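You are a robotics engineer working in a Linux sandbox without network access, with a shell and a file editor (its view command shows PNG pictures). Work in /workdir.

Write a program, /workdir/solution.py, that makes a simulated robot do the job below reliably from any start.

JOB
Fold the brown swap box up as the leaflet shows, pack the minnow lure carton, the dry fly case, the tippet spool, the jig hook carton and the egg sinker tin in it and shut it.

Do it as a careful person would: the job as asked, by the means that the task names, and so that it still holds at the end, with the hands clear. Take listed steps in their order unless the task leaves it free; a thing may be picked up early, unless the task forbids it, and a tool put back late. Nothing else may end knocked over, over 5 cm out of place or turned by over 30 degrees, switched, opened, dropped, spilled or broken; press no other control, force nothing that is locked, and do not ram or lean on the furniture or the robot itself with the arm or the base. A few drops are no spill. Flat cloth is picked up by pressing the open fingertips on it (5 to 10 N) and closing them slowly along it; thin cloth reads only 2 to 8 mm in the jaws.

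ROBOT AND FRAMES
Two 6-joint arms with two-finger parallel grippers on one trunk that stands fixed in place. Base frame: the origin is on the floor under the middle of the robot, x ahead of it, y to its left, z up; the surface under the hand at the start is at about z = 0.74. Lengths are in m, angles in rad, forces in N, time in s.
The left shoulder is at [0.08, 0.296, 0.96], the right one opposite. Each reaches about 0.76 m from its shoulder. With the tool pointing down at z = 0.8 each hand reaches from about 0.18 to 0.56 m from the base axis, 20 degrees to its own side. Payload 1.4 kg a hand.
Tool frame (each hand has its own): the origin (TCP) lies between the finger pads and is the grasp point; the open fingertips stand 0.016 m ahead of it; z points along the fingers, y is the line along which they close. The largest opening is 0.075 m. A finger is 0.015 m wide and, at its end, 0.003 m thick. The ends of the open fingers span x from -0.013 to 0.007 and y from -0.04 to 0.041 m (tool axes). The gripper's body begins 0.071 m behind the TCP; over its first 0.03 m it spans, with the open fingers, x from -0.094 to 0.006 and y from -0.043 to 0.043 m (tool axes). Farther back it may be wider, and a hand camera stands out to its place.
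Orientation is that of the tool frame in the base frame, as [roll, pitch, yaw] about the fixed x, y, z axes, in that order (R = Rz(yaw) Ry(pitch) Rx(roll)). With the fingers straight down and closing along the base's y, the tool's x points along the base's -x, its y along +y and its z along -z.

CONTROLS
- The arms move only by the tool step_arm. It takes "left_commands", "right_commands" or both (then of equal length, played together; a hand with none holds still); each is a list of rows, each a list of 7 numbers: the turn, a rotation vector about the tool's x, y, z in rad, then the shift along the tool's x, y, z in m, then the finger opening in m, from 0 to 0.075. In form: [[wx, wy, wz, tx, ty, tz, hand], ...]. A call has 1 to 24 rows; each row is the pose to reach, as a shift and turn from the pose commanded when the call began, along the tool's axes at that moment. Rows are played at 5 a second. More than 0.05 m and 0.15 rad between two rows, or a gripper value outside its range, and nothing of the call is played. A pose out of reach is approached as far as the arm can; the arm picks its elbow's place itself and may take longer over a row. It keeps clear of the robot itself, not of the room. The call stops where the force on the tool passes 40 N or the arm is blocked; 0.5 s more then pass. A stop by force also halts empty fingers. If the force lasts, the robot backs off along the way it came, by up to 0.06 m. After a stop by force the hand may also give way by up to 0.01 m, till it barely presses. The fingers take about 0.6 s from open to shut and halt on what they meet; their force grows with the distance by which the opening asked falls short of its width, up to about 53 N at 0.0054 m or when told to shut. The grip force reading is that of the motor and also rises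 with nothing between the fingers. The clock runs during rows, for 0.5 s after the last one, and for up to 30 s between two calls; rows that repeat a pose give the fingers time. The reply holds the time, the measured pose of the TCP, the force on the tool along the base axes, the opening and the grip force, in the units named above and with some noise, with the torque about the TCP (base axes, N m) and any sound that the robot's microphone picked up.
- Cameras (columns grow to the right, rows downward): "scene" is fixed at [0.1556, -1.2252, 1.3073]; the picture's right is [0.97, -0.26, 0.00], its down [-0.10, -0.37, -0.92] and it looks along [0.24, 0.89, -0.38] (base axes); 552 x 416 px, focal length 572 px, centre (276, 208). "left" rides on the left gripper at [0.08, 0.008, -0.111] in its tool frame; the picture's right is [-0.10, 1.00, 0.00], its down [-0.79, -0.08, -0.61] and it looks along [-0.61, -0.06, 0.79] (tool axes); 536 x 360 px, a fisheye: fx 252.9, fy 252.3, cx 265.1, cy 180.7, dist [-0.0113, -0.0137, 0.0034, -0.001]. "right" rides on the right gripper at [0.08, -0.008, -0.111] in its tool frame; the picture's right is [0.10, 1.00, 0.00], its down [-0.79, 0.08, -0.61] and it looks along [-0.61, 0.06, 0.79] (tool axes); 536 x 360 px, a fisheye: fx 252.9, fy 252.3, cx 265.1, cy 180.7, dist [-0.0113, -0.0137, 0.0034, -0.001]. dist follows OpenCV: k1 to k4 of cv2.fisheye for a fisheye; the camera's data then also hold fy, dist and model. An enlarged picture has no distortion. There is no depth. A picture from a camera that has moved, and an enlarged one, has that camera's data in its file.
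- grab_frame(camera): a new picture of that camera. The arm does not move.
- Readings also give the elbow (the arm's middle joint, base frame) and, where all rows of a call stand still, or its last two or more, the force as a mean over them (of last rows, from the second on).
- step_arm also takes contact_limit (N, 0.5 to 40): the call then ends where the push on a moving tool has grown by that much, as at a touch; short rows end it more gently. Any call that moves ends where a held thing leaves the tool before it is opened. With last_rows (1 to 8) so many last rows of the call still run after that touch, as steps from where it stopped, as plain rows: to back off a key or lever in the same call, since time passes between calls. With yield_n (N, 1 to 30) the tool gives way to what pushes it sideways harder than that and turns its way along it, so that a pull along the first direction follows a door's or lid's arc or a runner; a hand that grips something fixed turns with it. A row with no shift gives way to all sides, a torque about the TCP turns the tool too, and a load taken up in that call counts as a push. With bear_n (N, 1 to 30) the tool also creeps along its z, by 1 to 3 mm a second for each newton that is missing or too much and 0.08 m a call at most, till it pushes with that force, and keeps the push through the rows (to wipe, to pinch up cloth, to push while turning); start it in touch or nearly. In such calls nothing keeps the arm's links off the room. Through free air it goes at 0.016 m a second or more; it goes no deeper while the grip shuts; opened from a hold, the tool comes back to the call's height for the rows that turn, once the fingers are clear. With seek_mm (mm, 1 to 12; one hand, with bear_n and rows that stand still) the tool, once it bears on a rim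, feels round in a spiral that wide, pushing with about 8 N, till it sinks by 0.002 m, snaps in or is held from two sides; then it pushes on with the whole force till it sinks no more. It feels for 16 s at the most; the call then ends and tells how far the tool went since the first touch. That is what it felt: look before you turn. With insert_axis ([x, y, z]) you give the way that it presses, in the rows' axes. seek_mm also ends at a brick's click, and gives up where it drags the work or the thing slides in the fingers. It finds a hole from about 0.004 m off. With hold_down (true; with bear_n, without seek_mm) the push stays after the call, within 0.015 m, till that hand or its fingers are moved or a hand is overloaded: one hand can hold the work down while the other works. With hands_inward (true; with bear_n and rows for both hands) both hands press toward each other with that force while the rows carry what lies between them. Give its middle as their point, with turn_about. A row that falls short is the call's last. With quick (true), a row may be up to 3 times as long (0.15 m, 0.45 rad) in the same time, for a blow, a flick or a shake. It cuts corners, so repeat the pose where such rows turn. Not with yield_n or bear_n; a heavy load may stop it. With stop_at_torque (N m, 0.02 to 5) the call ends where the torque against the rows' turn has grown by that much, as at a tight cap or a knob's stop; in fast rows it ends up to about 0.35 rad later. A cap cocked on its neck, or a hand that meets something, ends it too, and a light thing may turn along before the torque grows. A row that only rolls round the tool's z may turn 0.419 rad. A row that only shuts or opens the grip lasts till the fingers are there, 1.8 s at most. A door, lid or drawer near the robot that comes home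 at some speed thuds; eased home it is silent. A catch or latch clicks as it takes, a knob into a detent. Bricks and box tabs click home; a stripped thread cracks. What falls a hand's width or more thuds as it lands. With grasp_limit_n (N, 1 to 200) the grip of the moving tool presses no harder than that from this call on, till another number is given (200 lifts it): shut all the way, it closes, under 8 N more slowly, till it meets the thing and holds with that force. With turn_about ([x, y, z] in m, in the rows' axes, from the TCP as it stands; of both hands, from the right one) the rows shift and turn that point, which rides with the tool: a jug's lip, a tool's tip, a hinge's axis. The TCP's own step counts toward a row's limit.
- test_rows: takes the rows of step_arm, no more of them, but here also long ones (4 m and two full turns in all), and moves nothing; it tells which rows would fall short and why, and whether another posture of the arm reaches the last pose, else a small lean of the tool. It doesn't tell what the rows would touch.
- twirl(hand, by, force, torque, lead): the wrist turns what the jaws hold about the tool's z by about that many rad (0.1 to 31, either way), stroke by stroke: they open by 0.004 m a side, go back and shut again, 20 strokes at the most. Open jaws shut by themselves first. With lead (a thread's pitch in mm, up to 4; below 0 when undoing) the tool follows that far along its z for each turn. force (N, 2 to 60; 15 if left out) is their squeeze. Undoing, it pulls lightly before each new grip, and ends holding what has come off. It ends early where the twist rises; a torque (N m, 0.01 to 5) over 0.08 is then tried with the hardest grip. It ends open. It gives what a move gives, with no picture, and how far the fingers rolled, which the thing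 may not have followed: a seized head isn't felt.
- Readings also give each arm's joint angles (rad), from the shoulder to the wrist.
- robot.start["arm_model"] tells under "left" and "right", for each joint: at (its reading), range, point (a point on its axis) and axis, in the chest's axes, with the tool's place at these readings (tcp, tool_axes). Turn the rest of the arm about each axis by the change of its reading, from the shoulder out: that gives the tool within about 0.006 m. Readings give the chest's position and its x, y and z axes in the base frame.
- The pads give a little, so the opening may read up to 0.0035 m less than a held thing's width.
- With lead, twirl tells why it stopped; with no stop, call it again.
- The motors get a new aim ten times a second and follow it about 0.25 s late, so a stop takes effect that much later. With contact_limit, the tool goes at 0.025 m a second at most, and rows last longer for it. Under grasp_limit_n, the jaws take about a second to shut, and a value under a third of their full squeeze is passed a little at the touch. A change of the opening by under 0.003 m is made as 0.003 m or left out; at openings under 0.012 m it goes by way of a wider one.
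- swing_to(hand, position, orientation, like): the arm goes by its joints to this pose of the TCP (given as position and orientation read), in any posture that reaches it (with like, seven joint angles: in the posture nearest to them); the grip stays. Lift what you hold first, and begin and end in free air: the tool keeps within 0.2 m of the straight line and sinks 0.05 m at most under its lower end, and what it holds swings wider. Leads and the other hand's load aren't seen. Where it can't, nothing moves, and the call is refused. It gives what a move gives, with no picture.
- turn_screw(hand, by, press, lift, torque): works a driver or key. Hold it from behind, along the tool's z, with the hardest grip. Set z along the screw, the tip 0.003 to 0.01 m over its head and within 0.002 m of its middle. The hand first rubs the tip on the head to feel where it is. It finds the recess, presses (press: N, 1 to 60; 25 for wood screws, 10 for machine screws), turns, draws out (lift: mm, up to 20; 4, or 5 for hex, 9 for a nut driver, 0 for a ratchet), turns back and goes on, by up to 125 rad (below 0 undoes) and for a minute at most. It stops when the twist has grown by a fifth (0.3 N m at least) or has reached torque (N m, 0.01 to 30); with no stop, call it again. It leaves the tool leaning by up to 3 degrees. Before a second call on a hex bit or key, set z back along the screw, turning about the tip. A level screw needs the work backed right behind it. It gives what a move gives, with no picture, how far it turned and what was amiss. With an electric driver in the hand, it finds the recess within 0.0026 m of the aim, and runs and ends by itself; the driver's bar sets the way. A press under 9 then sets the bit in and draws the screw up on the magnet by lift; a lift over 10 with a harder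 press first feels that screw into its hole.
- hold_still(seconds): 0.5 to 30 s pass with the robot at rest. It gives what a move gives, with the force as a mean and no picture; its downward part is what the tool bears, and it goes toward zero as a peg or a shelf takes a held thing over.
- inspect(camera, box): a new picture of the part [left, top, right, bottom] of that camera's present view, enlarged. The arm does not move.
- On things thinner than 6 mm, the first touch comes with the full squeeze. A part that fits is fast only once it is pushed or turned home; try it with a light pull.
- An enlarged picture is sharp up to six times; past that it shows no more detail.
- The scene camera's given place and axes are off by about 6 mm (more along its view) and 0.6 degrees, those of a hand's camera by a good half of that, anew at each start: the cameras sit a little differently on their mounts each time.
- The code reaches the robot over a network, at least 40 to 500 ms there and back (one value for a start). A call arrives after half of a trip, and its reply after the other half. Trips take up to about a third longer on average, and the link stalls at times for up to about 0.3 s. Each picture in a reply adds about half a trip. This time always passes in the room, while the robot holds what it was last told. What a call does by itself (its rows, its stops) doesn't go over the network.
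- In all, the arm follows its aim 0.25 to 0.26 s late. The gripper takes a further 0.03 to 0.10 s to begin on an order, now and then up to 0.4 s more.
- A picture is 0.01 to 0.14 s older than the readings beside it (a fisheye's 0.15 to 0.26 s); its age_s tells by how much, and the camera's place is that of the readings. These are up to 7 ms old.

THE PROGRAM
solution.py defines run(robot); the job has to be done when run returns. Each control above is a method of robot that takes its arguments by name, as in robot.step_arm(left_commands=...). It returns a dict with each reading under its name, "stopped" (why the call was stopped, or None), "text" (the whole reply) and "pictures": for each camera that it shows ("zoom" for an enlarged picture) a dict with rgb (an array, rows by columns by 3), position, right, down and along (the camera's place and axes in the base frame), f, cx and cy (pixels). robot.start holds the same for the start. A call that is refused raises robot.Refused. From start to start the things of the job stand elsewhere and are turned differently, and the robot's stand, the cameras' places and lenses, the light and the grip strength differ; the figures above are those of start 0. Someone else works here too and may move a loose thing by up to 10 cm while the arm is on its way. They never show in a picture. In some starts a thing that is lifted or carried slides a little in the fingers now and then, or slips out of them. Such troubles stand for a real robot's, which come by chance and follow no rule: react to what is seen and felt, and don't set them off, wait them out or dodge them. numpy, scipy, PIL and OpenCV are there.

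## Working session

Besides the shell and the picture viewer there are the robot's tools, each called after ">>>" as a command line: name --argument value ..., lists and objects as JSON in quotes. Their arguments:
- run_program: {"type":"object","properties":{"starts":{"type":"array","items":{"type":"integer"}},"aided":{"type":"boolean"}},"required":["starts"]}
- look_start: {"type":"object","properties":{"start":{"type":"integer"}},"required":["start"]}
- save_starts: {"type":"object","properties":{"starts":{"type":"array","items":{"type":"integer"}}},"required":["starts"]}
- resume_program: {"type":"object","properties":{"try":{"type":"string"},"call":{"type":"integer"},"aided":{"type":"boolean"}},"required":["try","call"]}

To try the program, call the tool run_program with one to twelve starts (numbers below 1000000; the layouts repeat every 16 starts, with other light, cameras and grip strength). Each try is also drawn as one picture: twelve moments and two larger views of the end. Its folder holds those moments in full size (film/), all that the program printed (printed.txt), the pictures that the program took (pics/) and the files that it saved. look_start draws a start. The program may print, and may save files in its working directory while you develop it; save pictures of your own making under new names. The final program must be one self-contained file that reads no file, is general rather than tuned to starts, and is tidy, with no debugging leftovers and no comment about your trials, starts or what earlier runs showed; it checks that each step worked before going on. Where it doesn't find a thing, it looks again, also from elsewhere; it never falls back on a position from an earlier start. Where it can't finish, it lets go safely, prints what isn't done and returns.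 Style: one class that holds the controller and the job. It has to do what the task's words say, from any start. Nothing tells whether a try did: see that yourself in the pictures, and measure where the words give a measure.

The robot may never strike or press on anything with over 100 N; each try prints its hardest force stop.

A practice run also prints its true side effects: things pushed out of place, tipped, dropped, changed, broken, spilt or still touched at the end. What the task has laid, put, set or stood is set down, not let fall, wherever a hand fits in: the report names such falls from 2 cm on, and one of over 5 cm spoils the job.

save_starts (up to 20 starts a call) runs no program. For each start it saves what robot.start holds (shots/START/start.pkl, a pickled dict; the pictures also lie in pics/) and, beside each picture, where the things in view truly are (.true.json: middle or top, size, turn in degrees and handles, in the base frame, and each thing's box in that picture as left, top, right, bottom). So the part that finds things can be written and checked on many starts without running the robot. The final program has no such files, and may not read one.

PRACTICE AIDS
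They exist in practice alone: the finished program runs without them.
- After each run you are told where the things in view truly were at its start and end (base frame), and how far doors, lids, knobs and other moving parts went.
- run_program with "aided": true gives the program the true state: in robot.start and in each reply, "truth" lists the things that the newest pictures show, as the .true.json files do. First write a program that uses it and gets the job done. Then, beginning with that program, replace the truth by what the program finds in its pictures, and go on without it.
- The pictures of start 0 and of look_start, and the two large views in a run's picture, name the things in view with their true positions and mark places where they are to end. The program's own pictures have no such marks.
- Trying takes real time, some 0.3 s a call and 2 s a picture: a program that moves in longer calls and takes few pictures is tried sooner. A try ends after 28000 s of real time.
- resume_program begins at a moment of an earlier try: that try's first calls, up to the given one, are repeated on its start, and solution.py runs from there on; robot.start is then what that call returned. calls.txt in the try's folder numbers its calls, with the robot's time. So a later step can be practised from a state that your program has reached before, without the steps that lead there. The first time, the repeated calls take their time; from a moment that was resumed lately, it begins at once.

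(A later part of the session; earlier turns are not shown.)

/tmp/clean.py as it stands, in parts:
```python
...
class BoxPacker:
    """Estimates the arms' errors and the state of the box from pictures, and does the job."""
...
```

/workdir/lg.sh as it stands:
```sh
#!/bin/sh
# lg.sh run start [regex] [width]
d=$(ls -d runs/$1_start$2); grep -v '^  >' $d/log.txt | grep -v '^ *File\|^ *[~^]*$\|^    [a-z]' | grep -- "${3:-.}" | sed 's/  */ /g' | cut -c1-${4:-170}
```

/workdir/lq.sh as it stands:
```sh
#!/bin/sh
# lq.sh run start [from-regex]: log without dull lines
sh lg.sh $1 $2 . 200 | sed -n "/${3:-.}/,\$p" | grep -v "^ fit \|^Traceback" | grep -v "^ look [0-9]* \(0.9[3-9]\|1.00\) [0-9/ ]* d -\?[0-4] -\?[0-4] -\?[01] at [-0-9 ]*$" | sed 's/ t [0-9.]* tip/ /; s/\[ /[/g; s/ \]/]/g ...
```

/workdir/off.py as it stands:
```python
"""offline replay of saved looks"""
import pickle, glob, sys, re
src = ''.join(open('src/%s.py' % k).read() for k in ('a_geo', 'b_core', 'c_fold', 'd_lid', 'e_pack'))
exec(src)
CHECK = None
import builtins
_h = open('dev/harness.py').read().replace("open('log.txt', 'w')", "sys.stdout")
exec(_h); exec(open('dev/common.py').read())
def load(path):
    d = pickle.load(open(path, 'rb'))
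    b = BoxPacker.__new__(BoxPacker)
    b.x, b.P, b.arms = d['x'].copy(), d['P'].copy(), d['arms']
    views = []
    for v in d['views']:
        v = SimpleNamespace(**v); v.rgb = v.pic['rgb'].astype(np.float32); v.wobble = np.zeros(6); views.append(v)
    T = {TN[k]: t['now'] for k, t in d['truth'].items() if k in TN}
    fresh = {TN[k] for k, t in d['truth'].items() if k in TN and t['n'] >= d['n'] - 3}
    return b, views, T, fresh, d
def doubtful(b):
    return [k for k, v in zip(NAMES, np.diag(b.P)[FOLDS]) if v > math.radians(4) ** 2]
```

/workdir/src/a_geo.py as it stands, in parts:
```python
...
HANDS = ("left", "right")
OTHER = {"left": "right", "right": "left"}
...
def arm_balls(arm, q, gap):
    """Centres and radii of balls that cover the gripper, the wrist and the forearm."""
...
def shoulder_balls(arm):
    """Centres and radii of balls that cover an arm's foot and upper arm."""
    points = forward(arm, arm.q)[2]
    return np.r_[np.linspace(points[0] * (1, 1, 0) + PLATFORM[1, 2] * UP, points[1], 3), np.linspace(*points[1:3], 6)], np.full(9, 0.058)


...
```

```bash
cd /workdir && cat ls.sh; ls runs/062_start54 | grep -v '^o_\|^g_' | head -20; grep -c "would meet" runs/05[78]_*/log.txt runs/062_*/log.txt | grep -v ':0'; sed -n 306,440p src/b_core.py
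```

```text
#!/bin/sh
# ls.sh run start : short log (troubles only)
sh lg.sh $1 $2 . 200 | grep "MARK\|TROUBLE\|GAVE\|STOP\|TEXT\|Error\|span\|sync .* False\|arrange -\|fit .* -0.0[0-9]*[5-9]\|look [0-9]* 0\.[0-6]" | sed 's/stopped in row/r/; s/; the command.*//; s/ real.*//' | cut -c1-${3:-130} | awk '/^MARK/{printf "%s %s | ", $2, $3; m=1; next} {if(m)print ""; m=0; print} END{print ""}'
calls.txt
ck_find.pkl
ck_fold_back.pkl
ck_fold_ears.pkl
ck_fold_front.pkl
ck_fold_sides.pkl
ck_fold_wings.pkl
ck_pack.pkl
film
film.png
log.txt
m_0029_16.pkl
m_0041_16.pkl
m_0045_16.pkl
m_0061_16.pkl
m_0065_16.pkl
m_0078_16.pkl
m_0111_16.pkl
m_0122_16.pkl
m_0126_16.pkl
runs/057_start9/log.txt:1
runs/062_start54/log.txt:1

        def room(q, gap, give=0):
            balls, radii = arm_balls(arm, q + error, gap)
            asked = arm_balls(arm, q + give, gap)[0] if np.any(give) else balls
            height = balls[:, 2] - np.interp(balls[:, 1] - self.home[1], (0.18, 0.22), (TABLE, TABLE + 0.03))
            distances = [np.linalg.norm(b - np.clip(b, *PLATFORM), axis=1) for b in (balls, asked)]
            distances += [(self.home + (0.197, 0, 0) - balls) @ EASEL, (np.linalg.norm(balls[:, None] - others, axis=2) - sizes).min(1)]
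            distances.append(np.linalg.norm(balls - np.minimum(balls, 0.97) * UP - arm.points[0] * (1, 1, 0), axis=1) - 0.04)
            distances.append(np.linalg.norm(balls[:, :2], axis=1) - 0.03)
            if working:
                height[:FINGER_BALLS] = np.inf
            else:
                distances.append(card.query(balls)[0] - CARD)
            return (np.min(distances + [height], 0) - radii).min()

        return room

    def best_fit(self, hand, paths, enough=0.0):
        """The reach and room that the first list of poses with enough of them has to spare, or the best; and that list."""
        room, best = self.surroundings(hand, working=True), (-np.inf, None)
        for poses in paths:
            try:
                rows = self.line(hand, poses)
            except Failed:
                continue
            spare = min(min(row.reach / 4 - 0.012, room(row.q, row.grip, row.give) - 0.009) for row in rows)
            if spare > best[0]:
                best = spare, poses
            if spare > enough:
                break
        return best

    def first_fit(self, hand, paths, enough=0.0):
        spare, poses = self.best_fit(hand, paths, enough)
        if spare < -0.014:
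            raise Failed("the %s hand has no room to work" % hand)
        self.remark("fit", hand, round(spare, 3))
        return poses

    def route(self, nodes, room, margin):
        """The shortest free way from the first to the second of some joint angles, by way of the others."""
        needs = [min(margin, room(q) - 0.003) for q in nodes]
        cost, checked = np.linalg.norm((np.array(nodes)[:, None] - nodes) * (1, 1, 1, 0.5, 0.5, 0.3), axis=2) + 0.05, set()

        def free(i, j):
            span = np.abs(nodes[i] - nodes[j]).max()
            return all(room(nodes[i] + (nodes[j] - nodes[i]) * t) >
                       min(margin, needs[i] + 0.04 * t * span, needs[j] + 0.04 * (1 - t) * span)
                       for t in np.linspace(0, 1, 3 + int(span / 0.04))[1:-1])

        while True:
            lengths, onward = dijkstra(cost, indices=1, return_predecessors=True)
            if np.isinf(lengths[0]):
                return None
            legs = [(0, onward[0])]
            while legs[-1][1] != 1:
                legs.append((legs[-1][1], onward[legs[-1][1]]))
            blocked = [leg for leg in legs if leg not in checked and not free(*leg)]
            if not blocked:
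                return [q for i, j in legs for q in [*np.linspace(nodes[i], nodes[j], 2 + int(np.abs(nodes[i] - nodes[j]).max() / 0.1))[1:], nodes[j]]]
            checked.update(legs)
            for i, j in blocked:
                cost[i, j] = cost[j, i] = np.inf

    def swing(self, hand, target, margin=0.02):
        """Go to a pose through free air, joint by joint, by way of other poses where something is in the way."""
        arm, room, goal = self.arms[hand], self.surroundings(hand), self.line(hand, [target])[0]
        ends, gap, random = [arm.q_aim, goal.q], max(goal.grip, arm.grip), np.random.default_rng(0)
        vias = [inverse(arm, p - back * R[:, 2] + rise * UP, R)[0] for p, R in (forward(arm, q)[:2] for q in ends)
                for back, rise in ((0.05, 0), (0.12, 0), (0.2, 0), (0, 0.06), (0, 0.15), (0.1, 0.1), (0.12, 0.2), (0.2, 0.12))]
        vias.append(self.solve(hand, PARK[hand], DOWN)[0])
        for _ in range(4):
            vias = [q for q in np.clip(vias, arm.low, arm.high) if room(q, gap) > margin]
            way = self.route([arm.q_aim, goal.q] + vias, lambda q: room(q, gap), margin)
            if way and self.play({hand: [SimpleNamespace(q=q, grip=goal.grip if 2 * i >= len(way) else gap, wrench=np.zeros(6), give=0)
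                                         for i, q in enumerate(way)]}):
                if arm.in_step and np.abs(arm.q_sent - arm.q)[[0, 4, 5]].max() < 0.03:
                    return
                self.synchronise(hand)
                self.move(hand, target)
                return
            if not arm.in_step:
                self.move(hand, pose(self.tool(hand)[0] + (0.02, 0, 0.02)))
            vias += [q + random.normal(0, spread, 6) for q in ends for spread in np.linspace(0.05, 0.35, 30)]
        raise Failed("the %s hand finds no free way to %s" % (hand, np.round(target.p, 3)))

    def approach(self, hand, paths, look=None):
        """Go to the start of the first fitting path and look from there, till things are where they were thought to be.
        Gives the path as it is then."""
        def begins_here(path):
            return max(np.linalg.norm(path[0].p - start.p) / 0.12, np.linalg.norm(unrot(path[0].R.T @ start.R))) < 0.1 + 0.05 * attempt

        poses = self.first_fit(hand, paths())
        for attempt in range(5):
            start = poses[0]
            self.swing(hand, start)
            (look or self.look)(hand)
            options = list(paths())
            poses, (spare, close) = self.first_fit(hand, options), self.best_fit(hand, filter(begins_here, options))
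            if spare > min(0, self.best_fit(hand, [poses])[0]) - 0.005:
                return close
        raise Failed("things do not keep still")

    # ------------------------------------------------------------------ pictures

    def shoot(self, hand):
        arm = self.arms[hand]
        self.send({hand: [(arm.q_sent, arm.grip)]})
        return self.view(hand, self.robot.grab_frame(camera=hand)["pictures"][hand])

    def zoom(self, point, half):
        """An enlarged scene picture of the room around a point."""
        pic = self.scene
        Q = (point - pic["position"]) @ np.c_[pic["right"], pic["down"], pic["along"]]
        middle, size = project(pic, Q), vec(1, 0.75) * half * pic["f"] / Q[2]
        box = np.clip([middle - size, middle + size], 0, pic["rgb"].shape[1::-1]).astype(int).ravel().tolist()
        return self.view("scene", self.robot.inspect(camera="scene", box=box)["pictures"]["zoom"])

    def view(self, camera, pic):
        """A picture with all that is needed to place its camera."""
        view = SimpleNamespace(camera=camera, pic=pic, rgb=pic["rgb"].astype(np.float32), wobble=np.zeros(6))
        view.hidden = np.zeros(pic["rgb"].shape[:2], np.uint8)
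        balls = [self.balls(hand) for hand in HANDS if hand != camera] + [shoulder_balls(arm) for arm in self.arms.values()]
        view.balls, view.radii = (np.concatenate(part) for part in zip(*balls))
        if camera in HANDS:
            arm = self.arms[camera]
            view.q, view.gap, view.terms = arm.q, arm.gap, error_terms(arm, arm.q, self.slack(camera))
            p, R = self.mount(camera)
            for part in finger_parts(arm.gap):
                dense = (part[:, None, None] + (part[None, :, None] - part[:, None, None]) * vec(0, .33, .66)[:, None]).reshape(-1, 3)
                cv2.fillConvexPoly(view.hidden, cv2.convexHull(project(pic, (dense - p) @ R).astype(np.int32)), 1)
            margin = 9 if self.P[ARM[camera].mount, ARM[camera].mount][4, 4] < 0.001 ** 2 else 25
            view.hidden = cv2.dilate(view.hidden, np.ones((margin, margin), np.uint8))
            rows, columns = np.indices(view.hidden.shape)
            view.hidden[np.hypot(columns - pic["cx"], rows - pic["cy"]) > 250] = 1
```

```bash
cd /workdir && grep -n "def arm_balls" -A32 src/a_geo.py; grep -n "def arrange" -A48 src/c_fold.py; grep -n "def grip_paths" -A40 src/c_fold.py
```

```text
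310:def arm_balls(arm, q, gap):
311-    """Centres and radii of balls that cover the gripper, the wrist and the forearm."""
312-    p, R, points, joints = forward(arm, q)
313-    half = gap / 2
314-    hand = [(x, s * (half + y), z, r) for s in (1, -1) for x, y, z, r in (
315-        (0, .002, .012, .006), (-.008, .003, -.004, .013), (-.002, .007, -.03, .011), (-.028, .007, -.03, .016),
316-        (-.008, .011, -.052, .016), (-.04, .011, -.052, .016), (-.07, .011, -.058, .016))]
317-    hand += [(x, y, -.083, .023) for x in (-.075, -.044, -.01) for y in (-.028, 0, .028)]
318-    hand += [(-.044, 0, z, .036) for z in (-.125, -.16, -.195)] + [(.01, 0, -.125, .02), (.05, 0, -.13, .02), (.09, 0, -.125, .03)]
319-    hand = np.array(hand)
320-    points[2] += 0.057 * (points[3] - points[2]) - 0.231 * np.cross(joints[2], points[3] - points[2])
321-    links = [*np.linspace(*points[2:4], 7), (points[3] + points[4]) / 2, *points[4:]]
322-    links.append(points[4] + 0.032 * np.sign((points[4] - points[3]) @ joints[4]) * joints[4])
323-    return np.r_[p + hand[:, :3] @ R.T, links], np.r_[hand[:, 3], [0.042] * len(links)]
324-
325-
326-def shoulder_balls(arm):
327-    """Centres and radii of balls that cover an arm's foot and upper arm."""
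328-    points = forward(arm, arm.q)[2]
329-    return np.r_[np.linspace(points[0] * (1, 1, 0) + PLATFORM[1, 2] * UP, points[1], 3), np.linspace(*points[1:3], 6)], np.full(9, 0.058)
330-
331-
332-def camera_mount(hand):
333-    s = 1 if hand == "left" else -1
334-    z, x = vec(-0.6088, -0.0598 * s, 0.791), vec(-0.0976 * s, 0.9952, 0)
335-    return vec(0.081, 0.0083 * s, -0.1107), squared(np.c_[x, np.cross(z, x), z])
336-
337-
338-def forward(arm, q):
339-    """TCP, tool axes, and a point and the axis of each joint."""
340-    R, t, points, axes = np.eye(3), np.zeros(3), np.empty((6, 3)), np.empty((6, 3))
341-    for i in range(6):
342-        points[i], axes[i] = R @ arm.points[i] + t, R @ arm.axes[i]
113:    def arrange(self, hand, yaws, **work):
114-        """Slide the tray, by the wall that a hand grips, to where the paths that are to follow have room to spare, at one
115-        of some yaws (the first is preferred), and pin it down again. Tells how much there is to spare."""
116-        arm, state, (x0, y0) = self.arms[hand], self.x.copy(), self.home[:2]
117-        here, q = vec(*state[:2], math.degrees(state[5])), arm.q
118-        usual, near = vec(0.41, min(y0 + 0.05, -0.1), yaws[0]), x0 - (0.115 if hand == "left" else 0.088)
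119-        places = {(min(max(x, near), far), front - y, yaw) for yaw, (far, front) in zip(yaws, map(self.limits, yaws))
120-                  for x in (0.335, 0.36, 0.385, 0.41, 0.435, 0.46) for y in (0, 0.025, 0.05, 0.08, 0.11) if far > near}
121-        costs = sorted((np.linalg.norm((place - usual) * (0.05, 0.05, 0.0002)), place) for place in places)
122-        if min(yaws) - 5 < here[2] < max(yaws) + 5 and here[0] > near - 0.006 and here[1] < self.limits(here[2])[1] + 0.005:
123-            costs.insert(0, (0, tuple(here)))
124-        best = (-np.inf, here)
125-        for cost, (x, y, yaw) in costs:
126-            if best[0] > 0.015 - cost:
127-                break
128-            held = self.carried(hand, vec(x, y, state[2]), rz(yaw))
129-            spare = self.best_fit(hand, [[held]])[0]
130-            arm.q, self.x[[0, 1, 5]] = self.solve(hand, held.p, held.R)[0], (x, y, math.radians(yaw))
131-            for worker, paths in work.items():
132-                if spare - cost > best[0]:
133-                    spare = min(spare, self.best_fit(worker, paths(), 0.015)[0])
134-            arm.q, self.x = q, state.copy()
135-            if spare - cost > best[0]:
136-                best = min(spare, 0.0151) - cost, vec(x, y, yaw)
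137-        self.remark("arrange", round(best[0], 3), best[1].round(3))
138-        if np.abs(best[1] - here).max() > 1e-6:
139-            way = [self.carried(hand, vec(x, y, state[2]), rz(yaw)) for x, y, yaw in np.linspace(here, best[1], 5)]
140-            self.move(hand, *way, pose(force=-18 * UP), step=0.008)
141-            self.placed(*best[1])
142-        return best[0]
143-
144-    # ------------------------------------------------------------------ sides and ears
145-
146-    def pinch(self, name, harder):
147-        """Raise a side a stage farther off the table: one finger stands on the base, the other grips the side's edge
148-        against it, and the hand rolls about the first."""
149-        inset, length, start = 0.026, 0.043, max(0.0, self.angle(name))
150-        dip, end, rest, squeeze = (-3.5, 26, 10, 17) if start < 4 else (-3, 44, 22, 14)
151-
152-        def path(outer, along, weight, slant):
153-            def straddle(span, roll, force, gap=None, rise=0.0):
154-                R, push = axes(-crease.onward(roll), outer * crease.radial(roll)), -force * (UP + slant * crease.out)
155-                return pose(crease.point - inset * crease.out + rise * UP, R, gap or span, push, at=(0, -outer * span / 2, 0))
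156-
157-            crease, span, bite = self.crease(name, along), inset + length * cos(start), length * sin(start)
158-            wide = min(OPEN, span + 0.008)
159-            poses = [straddle(wide, 0, 0, rise=0.045), straddle(wide, 0, 0, rise=0.012 + bite), straddle(wide, dip, 0, rise=0.008),
160-                     straddle(wide, dip, 1), straddle(wide, dip, weight), straddle(span, dip, weight, span - 0.025)]
161-            for angle in np.linspace(start, end, 9)[1:]:
88:    def grip_paths(self, spots, turns):
89-        for spot, R in itertools.product(spots, turns):
90-            yield [pose(self.world(spot) + rise * UP, self.facing(R), 0.034, -push * UP)
91-                   for rise, push in ((0.075, 0), (0.035, 0), (0, 0), (0, 18))]
92-
93-    def grip(self, hand, paths, least):
94-        """Take an upright wall between the fingers and pin the box down with it."""
95-        for _ in range(3):
96-            poses = self.approach(hand, paths)
97-            self.move(hand, *poses[:2])
98-            self.reach(hand, poses[2], step=0.01, within=0.002)
99-            self.move(hand, pose(gap=0), pose(), pose())
100-            if self.arms[hand].gap > least:
101-                self.move(hand, pose(force=-18 * UP))
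102-                return
103-            self.lift_off(hand, 0.034)
104-        raise Failed("the %s hand gets no hold on the box" % hand)
105-
106-    def limits(self, yaw):
107-        """How far toward the leaflet (x) and toward the goods and their board (y) the box may stand at a yaw."""
108-        (x, y, z), (x0, y0, _) = (self.local(self.card_points()) @ rz(yaw).T).T, self.home
109-        edges = [self.goods[name][1] - thing.length / 2 if name in self.goods else y0 + 0.19 for name, thing in GOODS.items()]
110-        edge = min([edge for edge in edges if edge > y0 + 0.17], default=np.inf)
111-        return vec(x0 + 0.175 - (x - 0.6 * z).max(), min(edge - 0.015 - max(0.115, y[z < 0.035].max()), y0 + 0.19 - y[z < 0.012].max()))
112-
113-    def arrange(self, hand, yaws, **work):
114-        """Slide the tray, by the wall that a hand grips, to where the paths that are to follow have room to spare, at one
115-        of some yaws (the first is preferred), and pin it down again. Tells how much there is to spare."""
116-        arm, state, (x0, y0) = self.arms[hand], self.x.copy(), self.home[:2]
117-        here, q = vec(*state[:2], math.degrees(state[5])), arm.q
118-        usual, near = vec(0.41, min(y0 + 0.05, -0.1), yaws[0]), x0 - (0.115 if hand == "left" else 0.088)
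119-        places = {(min(max(x, near), far), front - y, yaw) for yaw, (far, front) in zip(yaws, map(self.limits, yaws))
120-                  for x in (0.335, 0.36, 0.385, 0.41, 0.435, 0.46) for y in (0, 0.025, 0.05, 0.08, 0.11) if far > near}
121-        costs = sorted((np.linalg.norm((place - usual) * (0.05, 0.05, 0.0002)), place) for place in places)
122-        if min(yaws) - 5 < here[2] < max(yaws) + 5 and here[0] > near - 0.006 and here[1] < self.limits(here[2])[1] + 0.005:
123-            costs.insert(0, (0, tuple(here)))
124-        best = (-np.inf, here)
125-        for cost, (x, y, yaw) in costs:
126-            if best[0] > 0.015 - cost:
127-                break
128-            held = self.carried(hand, vec(x, y, state[2]), rz(yaw))
```

```bash
cd /workdir && cat rc.py; grep -B3 -A1 "would meet" runs/057_start9/log.txt | cut -c1-250; cat t39.py | head -30; cat exp/f2.py
```

```text
import sys, pickle, glob, numpy as np
import importlib.util
run, st, a, b_ = sys.argv[1], sys.argv[2], int(sys.argv[3]), int(sys.argv[4])
hand = sys.argv[5] if len(sys.argv) > 5 else 'right'
d = glob.glob('runs/%s_start%s' % (run, st))[0]
ns = {}
exec(open('src/a_geo.py').read() + ''.join(open(f).read() for f in sorted(glob.glob('src/[b-z]_*.py'))), ns)
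globals().update(ns)
np.set_printoptions(suppress=True, linewidth=200)
ms = sorted(glob.glob(d + '/m_*.pkl'))
ms = [m for m in ms if int(m.split('/')[-1].split('_')[1]) > a] or ms[-1:]
m = pickle.load(open((ms or [d + '/ck_find.pkl'])[0], 'rb'))
b = BoxPacker.__new__(BoxPacker); b.x = m['x']; b.arms = m['arms']
for r in pickle.load(open(d + '/recs.pkl', 'rb')):
    if r[0] == hand and len(r) > 5 and a <= r[5] <= b_:
        arm = b.arms[hand]; arm.q_sent, arm.q, arm.gap = r[1], r[2], r[6]
        p, R = b.tool(hand); ps, Rs = b.tool(hand, r[1])
        print(r[5], 'tip', ((p - [0, 0, TABLE]) * 1e3).round(1), 'cmd-', ((ps - p) * 1e3).round(0), 'z', R[:, 2].round(2), 'yz %.1f' % np.degrees(np.arcsin(R[2, 1])), 'dq', ((r[1] - r[2]) * 1e3).round(0), 'F', r[3], 'ff', r[7][:3].round(1), 'gap', r[6])
if len(sys.argv) > 6:
  for r in pickle.load(open(d + '/recs.pkl', 'rb')):
    if r[0] == hand and len(r) > 5 and a <= r[5] <= b_:
        for q in (r[2], r[1]):
            balls, radii = arm_balls(b.arms[hand], q, r[6])
            dp = np.linalg.norm(balls - np.clip(balls, *PLATFORM), axis=1) - radii
            b.arms[hand].q = q; sb, sr = shoulder_balls(b.arms[hand]); da = ((np.linalg.norm(balls[:, None] - sb, axis=2) - sr).min(1) - radii)[:29]
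            print(r[5], 'plat', dp.argmin(), (dp.min() * 1e3).round(), balls[dp.argmin()].round(3), 'axis', da.argmin(), (da.min() * 1e3).round(), balls[da.argmin()].round(3), 'q', q.round(2), forward(b.arms[hand], q)[2][2].round(2))
  spot 684 l dry fl 0.85 [ 5. -0.] -1 [ 3. 30.]
  spot 687 l tippet 0.77 [ 7. -2.] 0 [-206.  318.]
  remark fit left 0.0
# 694 TEXT ["left hand out of reach, approached as far as the arm can: row 4 (row 4: the arm would meet the robot's body; short by 0.006 m and 0.0 rad)"]
  remark sync left True
from off import *
ims=[]
for a in sys.argv[1:]:
    r,s,n=a.split('/'); b,views,T,fresh,d=load('runs/%s_start%s/g_%04d.pkl'%(r,s,int(n))); v=views[0]; b.home=d['home']; b.goods={}
    b.box_edges(v,2.5,None); ims.append(overlay(b,v,1.4)); print(a,{k:(round(b.angle(k)),round(T[k])) for k in T if abs(b.angle(k)-T[k])>3}, (b.x[:2]*1e3).round(), np.degrees(b.x[5]).round(1), d['truth']['brown swap box']['centre'], d['truth']['brown swap box']['yaw'], v.q.round(2))
cv2.imwrite('v/a.jpg',np.hstack(ims))
SNAPS = ()
def main(b):
    steps(b)
```

```bash
cd /workdir && cat > t42.py <<'EOF'
import sys, pickle, glob, numpy as np
run, st, a, b_ = sys.argv[1], sys.argv[2], int(sys.argv[3]), int(sys.argv[4])
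d = glob.glob('runs/%s_start%s' % (run, st))[0]
ns = {}
exec(open('src/a_geo.py').read() + ''.join(open(f).read() for f in sorted(glob.glob('src/[b-z]_*.py'))), ns)
globals().update(ns)
np.set_printoptions(suppress=True, linewidth=200)
m = pickle.load(open(d + '/ck_fold_wings.pkl', 'rb'))
b = BoxPacker.__new__(BoxPacker); b.x = m['x']; b.arms = m['arms']
last = {}
for r in pickle.load(open(d + '/recs.pkl', 'rb')):
    if len(r) > 5 and r[5] <= b_:
        last[r[0]] = r
        if r[5] >= a and len(last) == 2:
            for k in (2, 1):
                B = {}
                for h in HANDS:
                    b.arms[h].q = last[h][k]
                    B[h] = list(map(np.concatenate, zip(arm_balls(b.arms[h], last[h][k], last[h][6]), shoulder_balls(b.arms[h]))))
                D = np.linalg.norm(B['left'][0][:, None] - B['right'][0], axis=2) - B['left'][1][:, None] - B['right'][1]
                i, j = np.unravel_index(D.argmin(), D.shape)
                print(r[5], r[0], 'read' if k == 2 else 'sent', 'L', i, B['left'][0][i].round(3), 'R', j, B['right'][0][j].round(3), 'd', round(D.min() * 1e3), last['left'][k].round(2), last['right'][k].round(2))
EOF
python3 t42.py 062 54 515 519
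```

```text
515 left read L 48 [0.246 0.149 1.107] R 39 [ 0.148 -0.004  1.064] d 87 [ 0.68  0.98  1.22  0.74  1.53 -0.2 ] [ 1.28 -0.1   2.31  0.76  1.9  -0.97]
515 left sent L 48 [0.258 0.141 1.082] R 39 [ 0.149 -0.003  1.06 ] d 83 [ 0.68  1.09  1.27  0.77  1.54 -0.2 ] [ 1.28 -0.09  2.32  0.75  1.89 -0.97]
515 right read L 48 [0.246 0.149 1.107] R 39 [ 0.146 -0.003  1.066] d 87 [ 0.68  0.98  1.22  0.74  1.53 -0.2 ] [ 1.29 -0.1   2.3   0.78  1.89 -0.96]
515 right sent L 48 [0.258 0.141 1.082] R 39 [ 0.145 -0.004  1.071] d 84 [ 0.68  1.09  1.27  0.77  1.54 -0.2 ] [ 1.29 -0.12  2.3   0.78  1.88 -0.95]
516 left read L 48 [0.246 0.149 1.107] R 39 [ 0.146 -0.003  1.066] d 87 [ 0.68  0.98  1.22  0.74  1.53 -0.2 ] [ 1.29 -0.1   2.3   0.78  1.89 -0.96]
516 left sent L 48 [0.258 0.141 1.082] R 39 [ 0.145 -0.004  1.071] d 84 [ 0.68  1.09  1.27  0.77  1.54 -0.2 ] [ 1.29 -0.12  2.3   0.78  1.88 -0.95]
516 right read L 48 [0.246 0.149 1.107] R 39 [ 0.144 -0.004  1.067] d 89 [ 0.68  0.98  1.22  0.74  1.53 -0.2 ] [ 1.29 -0.11  2.31  0.77  1.9  -0.96]
516 right sent L 48 [0.258 0.141 1.082] R 39 [ 0.143 -0.005  1.068] d 87 [ 0.68  1.09  1.27  0.77  1.54 -0.2 ] [ 1.3  -0.12  2.32  0.75  1.9  -0.97]
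517 left read L 48 [0.246 0.149 1.107] R 39 [ 0.144 -0.004  1.067] d 89 [ 0.68  0.98  1.22  0.74  1.53 -0.2 ] [ 1.29 -0.11  2.31  0.77  1.9  -0.96]
517 left sent L 48 [0.258 0.141 1.082] R 39 [ 0.143 -0.005  1.068] d 87 [ 0.68  1.09  1.27  0.77  1.54 -0.2 ] [ 1.3  -0.12  2.32  0.75  1.9  -0.97]
517 right read L 31 [0.325 0.086 1.108] R 39 [0.262 0.003 1.086] d 22 [ 0.68  0.98  1.22  0.74  1.53 -0.2 ] [ 0.98  0.08  2.02  0.92  1.7  -0.19]
517 right sent L 32 [0.359 0.06  1.038] R 39 [ 0.322 -0.052  1.094] d 47 [ 0.68  1.09  1.27  0.77  1.54 -0.2 ] [0.76 0.06 2.03 0.9  1.56 0.27]
518 left read L 31 [0.325 0.086 1.108] R 39 [0.262 0.003 1.086] d 22 [ 0.68  0.98  1.22  0.74  1.53 -0.2 ] [ 0.98  0.08  2.02  0.92  1.7  -0.19]
518 left sent L 32 [0.359 0.06  1.038] R 39 [ 0.322 -0.052  1.094] d 47 [ 0.68  1.09  1.27  0.77  1.54 -0.2 ] [0.76 0.06 2.03 0.9  1.56 0.27]
518 right read L 31 [0.325 0.086 1.108] R 39 [0.261 0.003 1.087] d 22 [ 0.68  0.98  1.22  0.74  1.53 -0.2 ] [ 0.99  0.08  2.02  0.91  1.7  -0.19]
518 right sent L 32 [0.359 0.06  1.038] R 39 [ 0.322 -0.052  1.094] d 47 [ 0.68  1.09  1.27  0.77  1.54 -0.2 ] [0.76 0.06 2.03 0.9  1.56 0.27]
519 left read L 31 [0.325 0.086 1.108] R 39 [0.261 0.003 1.087] d 22 [ 0.68  0.98  1.22  0.73  1.53 -0.2 ] [ 0.99  0.08  2.02  0.91  1.7  -0.19]
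519 left sent L 32 [0.359 0.06  1.038] R 39 [ 0.322 -0.052  1.094] d 47 [ 0.68  1.09  1.27  0.77  1.54 -0.2 ] [0.76 0.06 2.03 0.9  1.56 0.27]
519 right read L 31 [0.325 0.086 1.108] R 39 [0.261 0.003 1.087] d 22 [ 0.68  0.98  1.22  0.73  1.53 -0.2 ] [ 0.98  0.08  2.02  0.91  1.7  -0.19]
519 right sent L 30 [0.314 0.097 1.096] R 39 [0.261 0.003 1.087] d 24 [ 0.68  1.09  1.27  0.77  1.54 -0.2 ] [ 0.99  0.08  2.02  0.91  1.7  -0.19]
```

```bash
cd /workdir && cat > t43.py <<'EOF'
import sys, pickle, glob, numpy as np
ns = {}
exec(open('src/a_geo.py').read() + ''.join(open(f).read() for f in sorted(glob.glob('src/[b-z]_*.py'))), ns)
globals().update(ns)
np.set_printoptions(suppress=True, linewidth=200)
for d in sorted(glob.glob('runs/' + sys.argv[1])):
    try: m = pickle.load(open(d + '/ck_fold_sides.pkl', 'rb'))
    except Exception: continue
    b = BoxPacker.__new__(BoxPacker); b.x = m['x']; b.arms = m['arms']
    last = {}; out = []
    for r in pickle.load(open(d + '/recs.pkl', 'rb')):
        if len(r) > 5:
            prev = last.get(r[0]); last[r[0]] = r
            if len(last) == 2 and prev is not None:
                h, o = r[0], OTHER[r[0]]
                res = []
                for k in (2, 1):
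                    b.arms[o].q = last[o][k]
                    O = list(map(np.concatenate, zip(arm_balls(b.arms[o], last[o][k], last[o][6]), shoulder_balls(b.arms[o]))))
                    best = (9,)
                    for t in (np.linspace(0, 1, 7) if np.abs(prev[1] - r[1]).max() < 1.6 and prev[6] < 0.004 else [1]):
                        H = arm_balls(b.arms[h], prev[1] + (r[1] - prev[1]) * t, r[6])
                        D = np.linalg.norm(H[0][:, None] - O[0], axis=2) - H[1][:, None] - O[1]
                        i, j = np.unravel_index(D.argmin(), D.shape)
                        best = min(best, (round(D.min() * 1e3) / 1e3, i, j))
                    res.append(best)
                out.append((res[1][0], r[5], h[0], res))
    out.sort()
    print(d[5:], ' | '.join('%d%s sent %d (%d,%d) read %d' % (o[1], o[2], o[3][1][0] * 1e3, o[3][1][1], o[3][1][2], o[3][0][0] * 1e3) for o in [o for o in out if o[3][1][1] >= 29 and o[3][1][2] >= 29][:3]))
EOF
python3 t43.py '062_*'
```

```text
062_start48 483r sent 45 (39,35) read 23 | 481r sent 47 (39,36) read 23 | 482l sent 47 (36,39) read 49
062_start49 563r sent 71 (39,32) read 57 | 378l sent 109 (39,46) read 114 | 380l sent 109 (39,46) read 114
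062_start50 566r sent 40 (39,35) read 10 | 551r sent 42 (39,32) read 35 | 564r sent 43 (39,36) read 11
062_start51 342l sent 30 (39,39) read 25 | 342r sent 30 (39,39) read 42 | 340l sent 39 (39,39) read 32
062_start52 478r sent 45 (39,36) read 26 | 479l sent 45 (36,39) read 46 | 479r sent 45 (39,36) read 25
062_start53 548r sent 49 (39,35) read 36 | 546r sent 51 (39,35) read 39 | 547l sent 51 (35,39) read 50
062_start54 519r sent 24 (39,30) read 20 | 520l sent 24 (30,39) read 24 | 520r sent 24 (39,30) read 20
062_start56 441r sent 29 (39,39) read 31 | 442l sent 29 (39,39) read 31 | 434l sent 33 (39,39) read 28
062_start57 444l sent 34 (39,39) read 32 | 444r sent 34 (39,39) read 37 | 446l sent 34 (39,39) read 32
062_start58 496l sent 44 (39,39) read 27 | 496r sent 44 (39,39) read 46 | 494l sent 53 (39,39) read 32
062_start61 521r sent 57 (37,39) read 20 | 522l sent 57 (39,37) read 57 | 522r sent 57 (37,39) read 20
062_start62 507l sent 13 (39,39) read 12 | 507r sent 13 (39,39) read 22 | 511l sent 13 (39,39) read 12
```

```bash
cd /workdir && sed -n 1,87p src/c_fold.py
```

```text
    # ------------------------------------------------------------------ holding and shifting

    def crease(self, name, along=0.0, **angles):
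        """A point on a crease, its axis, and where its panel points when flat and when folded square;
        the other creases stand as they are, or at the angles given."""
        panel = PANELS[name]
        R, t = panel_frames([math.radians(angles.get(key, self.angle(key))) for key in NAMES])[panel.parent]
        point, R = self.world(R @ (panel.pivot + along * np.abs(panel.axis)) + t, R)
        axis, up = R @ panel.axis, R[:, 2]
        crease = SimpleNamespace(point=point, axis=axis, out=np.cross(up, axis), up=up)
        crease.radial = lambda angle: cos(angle) * crease.out + sin(angle) * up
        crease.onward = lambda angle: cos(angle) * up - sin(angle) * crease.out
        return crease

    def facing(self, R):
        """Tool axes of the box frame in the base frame."""
        return self.box_frame()[1] @ R

    def press(self, hand, spot, turns, force, gap=0.0):
        """Come down on a spot of the box and bear on it."""
        def paths():
            for R in turns:
                yield [pose(self.world(spot) + rise * UP, self.facing(R), gap, -push * UP)
                       for rise, push in ((0.075, 0), (0.012, 0), (0, 1), (0, 1), (0, force))]

        poses = self.approach(hand, paths)
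        self.move(hand, *poses[:2])
        self.move(hand, *poses[2:4], step=0.004)
        if not any(self.move(hand, pose(poses[4].p, force=-share * force * UP)) for share in (1, 0.9, 0.75)):
            raise Failed("the %s hand cannot bear on the box" % hand)

    def hold(self, hand):
        """Pin the base to the table with the shut fingertips, from the hand's own side, unless they pin it."""
        way, y, force = (-1, 0.05, 28) if hand == "left" else (1, -0.045, 20)
        if not self.arms[hand].wrench.any():
            self.withdraw(*HANDS)
            self.press(hand, (0, y, 0.001), [lean(way * heading, tilt, way * roll) for heading, tilt, roll in (
                (80, 35, 80), (70, 35, 45), (65, 36, 20), (60, 40, 0), (65, 46, 20))], force)

    def lift_off(self, hand, gap=None):
        """Stop pushing, open the fingers if asked to, and rise."""
        self.move(hand, pose())
        if gap:
            self.move(hand, pose(gap=min(OPEN, max(gap, self.arms[hand].gap + 0.01))), pose())
        self.move(hand, pose(self.tool(hand)[0] + 0.06 * UP))

    def withdraw(self, *hands):
        """Take hands off the box and out of the way."""
        for hand in hands:
            arm = self.arms[hand]
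            grips = arm.grip == 0 and arm.gap > 0.001
            if grips or arm.wrench.any():
                self.lift_off(hand, 0.03 if grips else None)
        for hand in hands:
            if np.linalg.norm(self.tool(hand)[0] - PARK[hand]) > 0.03:
                self.swing(hand, pose(PARK[hand], DOWN, 0))

    def carried(self, hand, origin, turn, force=(0, 0, 0)):
        """The pose of a hand that the box follows, for the box to stand at another place."""
        (p, R), (here, facing) = self.aimed(hand), self.box_frame()
        return pose(origin + turn @ facing.T @ (p - here), turn @ facing.T @ R, force=force)

    def placed(self, x, y, yaw):
        self.x[[0, 1, 5]] = x, y, math.radians(yaw)
        self.loosen(0.006, 2)

    def drag(self, low, high):
        """Slide the blank, with two fingertips on its base, to within some distances from the robot, unless it is there."""
        goal = vec((low + high) / 2, self.home[1] - 0.003, self.x[2])
        for attempt in range(6):
            if low < self.x[0] < high and abs(self.x[1] - goal[1]) < 0.015 and abs(self.x[5]) < 0.09 + 0.03 * attempt:
                return
            self.withdraw("left")
            if self.arms["right"].wrench.any():
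                self.lift_off("right")
            self.press("right", (0, -0.02, 0.002), [lean(0, tilt) for tilt in (5, 20, 35)], 12, 0.07)
            here, yaw = self.x[:3].copy(), math.degrees(self.x[5])
            push, count = 5 * unit(goal - here) - 12 * UP, 2 + int(max(np.linalg.norm(goal - here) / 0.02, abs(yaw) / 5))
            self.follow("right", [self.carried("right", here + (goal - here) * t, rz(yaw * (1 - t)), push)
                                  for t in (*np.linspace(0, 1, count)[1:], 1)], 16, UP)
            self.placed(*(here + self.tool("right")[0] - self.world((0, -0.02, 0)))[:2], yaw / 3)
            self.move("right", pose(self.tool("right")[0]))
            self.lift_off("right")
            self.look("right")
        raise Failed("the blank does not slide")
```

```bash
cd /workdir && sh lq.sh 062 62 '== fold_front' | cut -c1-170 | sed '/== fold_wings/,$d' | head -90
```

```text
===== fold_front
 look 0392 0.86 325/359 228/281 d 7 0 0 at 410 -298 0 
 look 0402 0.88 297/316 250/306 d 1 -1 -1 at 411 -298 -0 
# 405 under left  [1.6 154.7 19.5] miss [1.6 6. -1.7] [0.8 0.3 0.5] F [-9.8 8.9 1.6] gap 0.0 grip 42.4
# 407 upright left  [5.1 82.2 52.7] miss [5.1 3. 1.2] [-0.2 -0.8 0.5] F [-5.3 8.8 1.8] gap 0.0 grip 41.5
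 look 0411 0.92 lead 46 d 3 3 -1 at 413 -295 -1 front 44/44
 remark arrange -0.004 [0.372 -0.211 -10.]
 remark fit left -0.002
 look 0419 0.85 280/314 205/254 d 3 -2 1 at 375 -213 -9 
 remark fit left -0.002
# 435 STOP stopped in row 1 (left hand): the held thing left the tool; the commanded pose is now the 
# 436 STOP stopped (left hand): the held thing left the tool; the commanded pose is now the measured 
# 436 TEXT ['stopped (left hand): the held thing left the tool; the commanded pose is now the measured one']
 remark sync left False
 remark sync right True
# 439 STOP stopped in row 2 (left hand): the held thing left the tool; the commanded pose is now the 
 remark sync left True
 remark sync right True
# 443 down left  [-3. 66.6 1.9] miss [-3.3 -1.4 -2.1] [-1.4 0.9 0.2] F [-1. 5.1 12.5] gap 0.0279 grip 2.6
# 444 squeeze left  [-2.1 74.5 4.1] miss [-2.7 -3.1 0.] [-1.2 0.8 -0.7] F [-3.6 7.4 9.3] gap 0.0086 grip 55.8
# 445 down left  [-2.3 79.2 2.8] miss [-1.5 5.5 -1.2] [0.3 0.9 0.3] F [1.8 -1.3 11.4] gap 0.0184 grip 0.0
# 446 squeeze left  [-2.4 74.7 3.7] miss [-3. -2.8 -0.4] [-1.7 2.5 0.4] F [1.2 2.1 10.3] gap 0.0091 grip 55.1
# 447 down left  [-3.3 78.5 2.9] miss [-2.7 5. -1.2] [0.5 0.8 -0.3] F [3.1 -4.6 13.6] gap 0.0175 grip 0.1
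# 448 squeeze left  [-2.5 74.7 4.5] miss [-3.1 -2.9 0.4] [-1.8 2. 0.2] F [-0.9 3.8 8.5] gap 0.0091 grip 55.1
# 449 down left  [-2.5 80.4 2.9] miss [-1.5 6.7 -1.1] [0.8 1. -0.1] F [0.2 0.1 11.1] gap 0.0192 grip 0.0
# 450 squeeze left  [-3. 75. 4.4] miss [2.2 -11.1 6.1] [-4.1 1.6 0.5] F [2.1 2.7 8.3] gap 0.0093 grip 55.2
# 451 down left  [-1.2 80.7 3.5] miss [-0.2 6.8 -0.6] [0.5 1. -0.1] F [1.7 -2. 10.8] gap 0.0184 grip 0.0
# 452 squeeze left  [-2.6 74.9 3.7] miss [-3.2 -2.6 -0.3] [-1.4 1.6 -0.3] F [-4.7 7. 9.1] gap 0.0087 grip 55.1
# 453 down left  [-2.9 79. 3.4] miss [-2.1 5.4 -0.6] [1. 0.9 0.1] F [2.5 -3.6 11.8] gap 0.0184 grip 0.1
# 454 squeeze left  [-2.1 74.1 4.8] miss [2.9 -12.1 6.6] [-3.9 1.7 0.4] F [4.4 -0.6 9.7] gap 0.0095 grip 54.6
# 455 down left  [-2.8 78. 2.9] miss [-2.1 4.4 -1.1] [0.9 1. -0.2] F [2.8 -4.7 12.] gap 0.0181 grip 0.1
# 456 squeeze left  [-2.2 74.5 3.4] miss [-2.9 -3.1 -0.7] [-1.9 1.9 0.1] F [-1.6 5.4 9.9] gap 0.0089 grip 55.1
# 457 down left  [-3.3 79.3 2.5] miss [-2.5 5.7 -1.5] [0.9 0.9 -0.3] F [3.6 -4. 11.1] gap 0.0188 grip 0.0
# 458 squeeze left  [-2.1 73.7 5.1] miss [2.8 -12.5 6.9] [-4.1 1.7 0.3] F [4.2 -2. 10.2] gap 0.0093 grip 55.0
# 459 down left  [-2.6 77.9 3.4] miss [-2. 4.3 -0.7] [0.7 0.6 -0.4] F [2.6 -5.1 12.3] gap 0.0182 grip 0.1
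# 460 squeeze left  [-2.1 74.8 3.2] miss [-2.7 -2.8 -0.9] [-1.4 1.3 -0.4] F [-4. 7.3 10.8] gap 0.0087 grip 54.9
# 461 down left  [-3.8 77.6 3.3] miss [-3.2 4.2 -0.7] [0.9 0.6 -0.1] F [3.2 -3.2 11.9] gap 0.0186 grip 0.1
# 462 squeeze left  [-2.9 74.7 3.7] miss [2.3 -11.5 5.5] [-3.8 1.5 0.4] F [1.5 2.9 7.6] gap 0.0095 grip 55.4
# 463 down left  [-3.1 78. 3.2] miss [-2.5 4.4 -0.8] [1. 0.9 -0.5] F [4. -5.1 11.5] gap 0.0182 grip 0.0
# 464 squeeze left  [-2.4 74.4 3.7] miss [-3.1 -3.1 -0.4] [-2.1 2.3 0.2] F [-3.5 8.3 9.2] gap 0.0089 grip 54.7
# 465 down left  [-3.4 78.1 3.5] miss [-2.8 4.6 -0.6] [0.9 0.9 -0.2] F [2.9 -4.4 11.8] gap 0.0188 grip 0.0
# 466 squeeze left  [-3.1 74.1 3.8] miss [2. -12. 5.5] [-4.2 1.3 0.4] F [3.4 -1.3 8.8] gap 0.0093 grip 54.9
 look 0473 0.70 lead 2 d 2 -5 -1 at 377 -218 -10 front 89/90 top 52/75 inner 120/104
 look 0477 0.77 lead 6 d -1 1 0 at 376 -216 -10 front 89/90 top 52/75 inner 120/104
 remark arrange -0.003 [0.385 -0.204 -10.]
 remark fit left -0.0
 look 0483 0.85 261/300 264/317 d -3 -1 -1 at 382 -205 -11 top 52/75 inner 120/104
 remark fit left -0.004
# 500 down left  [-8.3 76.4 1.5] miss [-6.8 9.3 -2.6] [1.1 2.2 -0.1] F [-3.7 7.1 14.3] gap 0.0289 grip 0.0
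# 501 squeeze left  [-6.6 76.2 3.8] miss [-6.8 -0.6 -0.3] [-0.6 2. -1.3] F [-4.4 6.8 10.3] gap 0.0086 grip 54.8
# 502 down left  [-8.4 79.9 2.4] miss [-7.3 7.3 -1.6] [1.5 1.1 -0.6] F [3.1 -4.6 12.4] gap 0.0184 grip 0.1
# 503 squeeze left  [-7.3 76.2 3.9] miss [-7.5 -0.4 -0.2] [-1.1 3. -0.2] F [-2.4 6. 11.7] gap 0.0093 grip 55.4
# 504 down left  [-7.9 80.4 2.8] miss [-6.6 7.8 -1.3] [1.1 1.7 -1.] F [-0.1 0.6 11.7] gap 0.0182 grip 0.0
# 505 squeeze left  [-6.6 76.3 4.4] miss [-6.9 -0.4 0.4] [-1.3 2.8 -0.1] F [-3.6 9.4 9.7] gap 0.0091 grip 55.6
# 506 down left  [-7.8 79.3 2.4] miss [-6.7 6.6 -1.6] [1.1 1.7 -0.1] F [3.6 -4.2 11.5] gap 0.0181 grip 0.1
# 507 squeeze left  [-7.2 76.4 4.] miss [-3.5 -6. 5.] [-2.9 3. -0.] F [2.9 0.7 9.2] gap 0.0099 grip 55.0
# 508 down left  [-7.7 80.4 2.5] miss [-6.5 7.7 -1.5] [1.3 1.5 -0.6] F [3.5 -4.1 12.7] gap 0.0179 grip 0.1
# 509 squeeze left  [-7.5 76.5 2.5] miss [-7.7 -0.1 -1.5] [-0.8 2.3 -0.7] F [-4.9 9.5 11.2] gap 0.0087 grip 55.2
# 510 down left  [-4.1 77. 2.2] miss [-3.6 3.7 -1.8] [0. 1.7 0.1] F [1.8 -3.4 13.5] gap 0.0179 grip 0.0
# 511 TEXT ['heard: click, click']
# 511 squeeze left  [-4.2 76.1 4.1] miss [-0.6 -6.8 5.1] [-2.7 2.4 -0.3] F [3.8 0.5 10.5] gap 0.0101 grip 55.1
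 look 0523 0.81 352/429 350/439 d 6 -3 -2 at 387 -209 -12 
MARK fold_front 529 951.6 real 2053 cpu 72
===== fold_back
 look 0533 0.82 354/431 277/343 d 1 -2 -1 at 388 -211 -13 
 remark arrange 0.007 [0.388 -0.211 -12.962]
 look 0541 0.87 76/100 115/119 d 1 -4 0 at 388 -214 -13 
# 544 arc right  [-1.5 -258.6 86.9] miss [-0.2 6.1 4.6] [1.6 -0.1 -0.2] F [0.5 -4.3 -2.9] gap 0.0 grip 42.4
# 548 up right  [-3.4 -44.5 189.3] miss [-2.4 5.3 0.5] [0.7 0.1 1.] F [1.7 -3. -0.1] gap 0.0 grip 41.8
 look 0552 0.93 lead 70 d -1 -3 -0 at 388 -218 -13 back 0/? lid 0/0
 remark arrange 0.008 [0.388 -0.218 -12.667]
 look 0557 0.88 103/130 108/110 d 0 1 -0 at 388 -217 -13 
# 560 arc right  [-0.2 -259.4 88.3] miss [0.8 5. 6.] [1.5 -0.3 -0.2] F [1.6 -4.5 -1.7] gap 0.0 grip 41.4
# 564 up right  [-3.3 -44.6 191.1] miss [-2.3 5.1 2.3] [0.9 -0.2 1.1] F [1.5 -2.7 -1.2] gap 0.0 grip 41.3
 look 0568 0.92 lead 70 d 2 -2 -0 at 390 -219 -13 back -0/? lid 0/?
 remark arrange 0.008 [0.41 -0.237 0.]
 look 0574 0.88 326/382 73/73 d -3 1 -3 at 407 -237 -3 
 look 0578 0.89 326/374 81/81 d -0 -0 -0 at 407 -237 -3 
# 583 arc right  [0.1 -259. 86.3] miss [0.3 5.6 4.] [1.7 -0.1 -0.3] F [2.7 -7.8 -3.4] gap 0.0 grip 41.8
# 587 up right  [-3.4 -43.1 189.8] miss [-3.2 6.2 1.] [1. 0.5 1.] F [2.9 -2.9 -0.4] gap 0.0 grip 41.4
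 look 0591 0.89 lead 82 d -3 2 1 at 404 -235 -1 back 0/? lid -0/0
 remark TROUBLE the back wall does not come up
 look 0600 0.80 lead 85 d -0 2 -0 at 404 -233 -1 back -0/-0 lid 0/?
 look 0605 0.88 441/498 220/251 d 1 -1 -0 at 405 -234 -2 
 remark fit left 0.0
 remark arrange 0.013 [0.435 -0.229 -10.]
 look 0622 0.89 419/462 305/352 d -1 1 -0 at 434 -228 -10 
 remark arrange 0.009 [0.434 -0.228 -10.064]
 look 0632 0.82 204/262 102/112 d -0 -3 0 at 433 -231 -10 
# 635 arc right  [3.1 -268.2 84.5] miss [2.3 -4.1 2.2] [0. -1.1 -0.5] F [1.6 -6.9 -2.8] gap 0.0 grip 42.4
```

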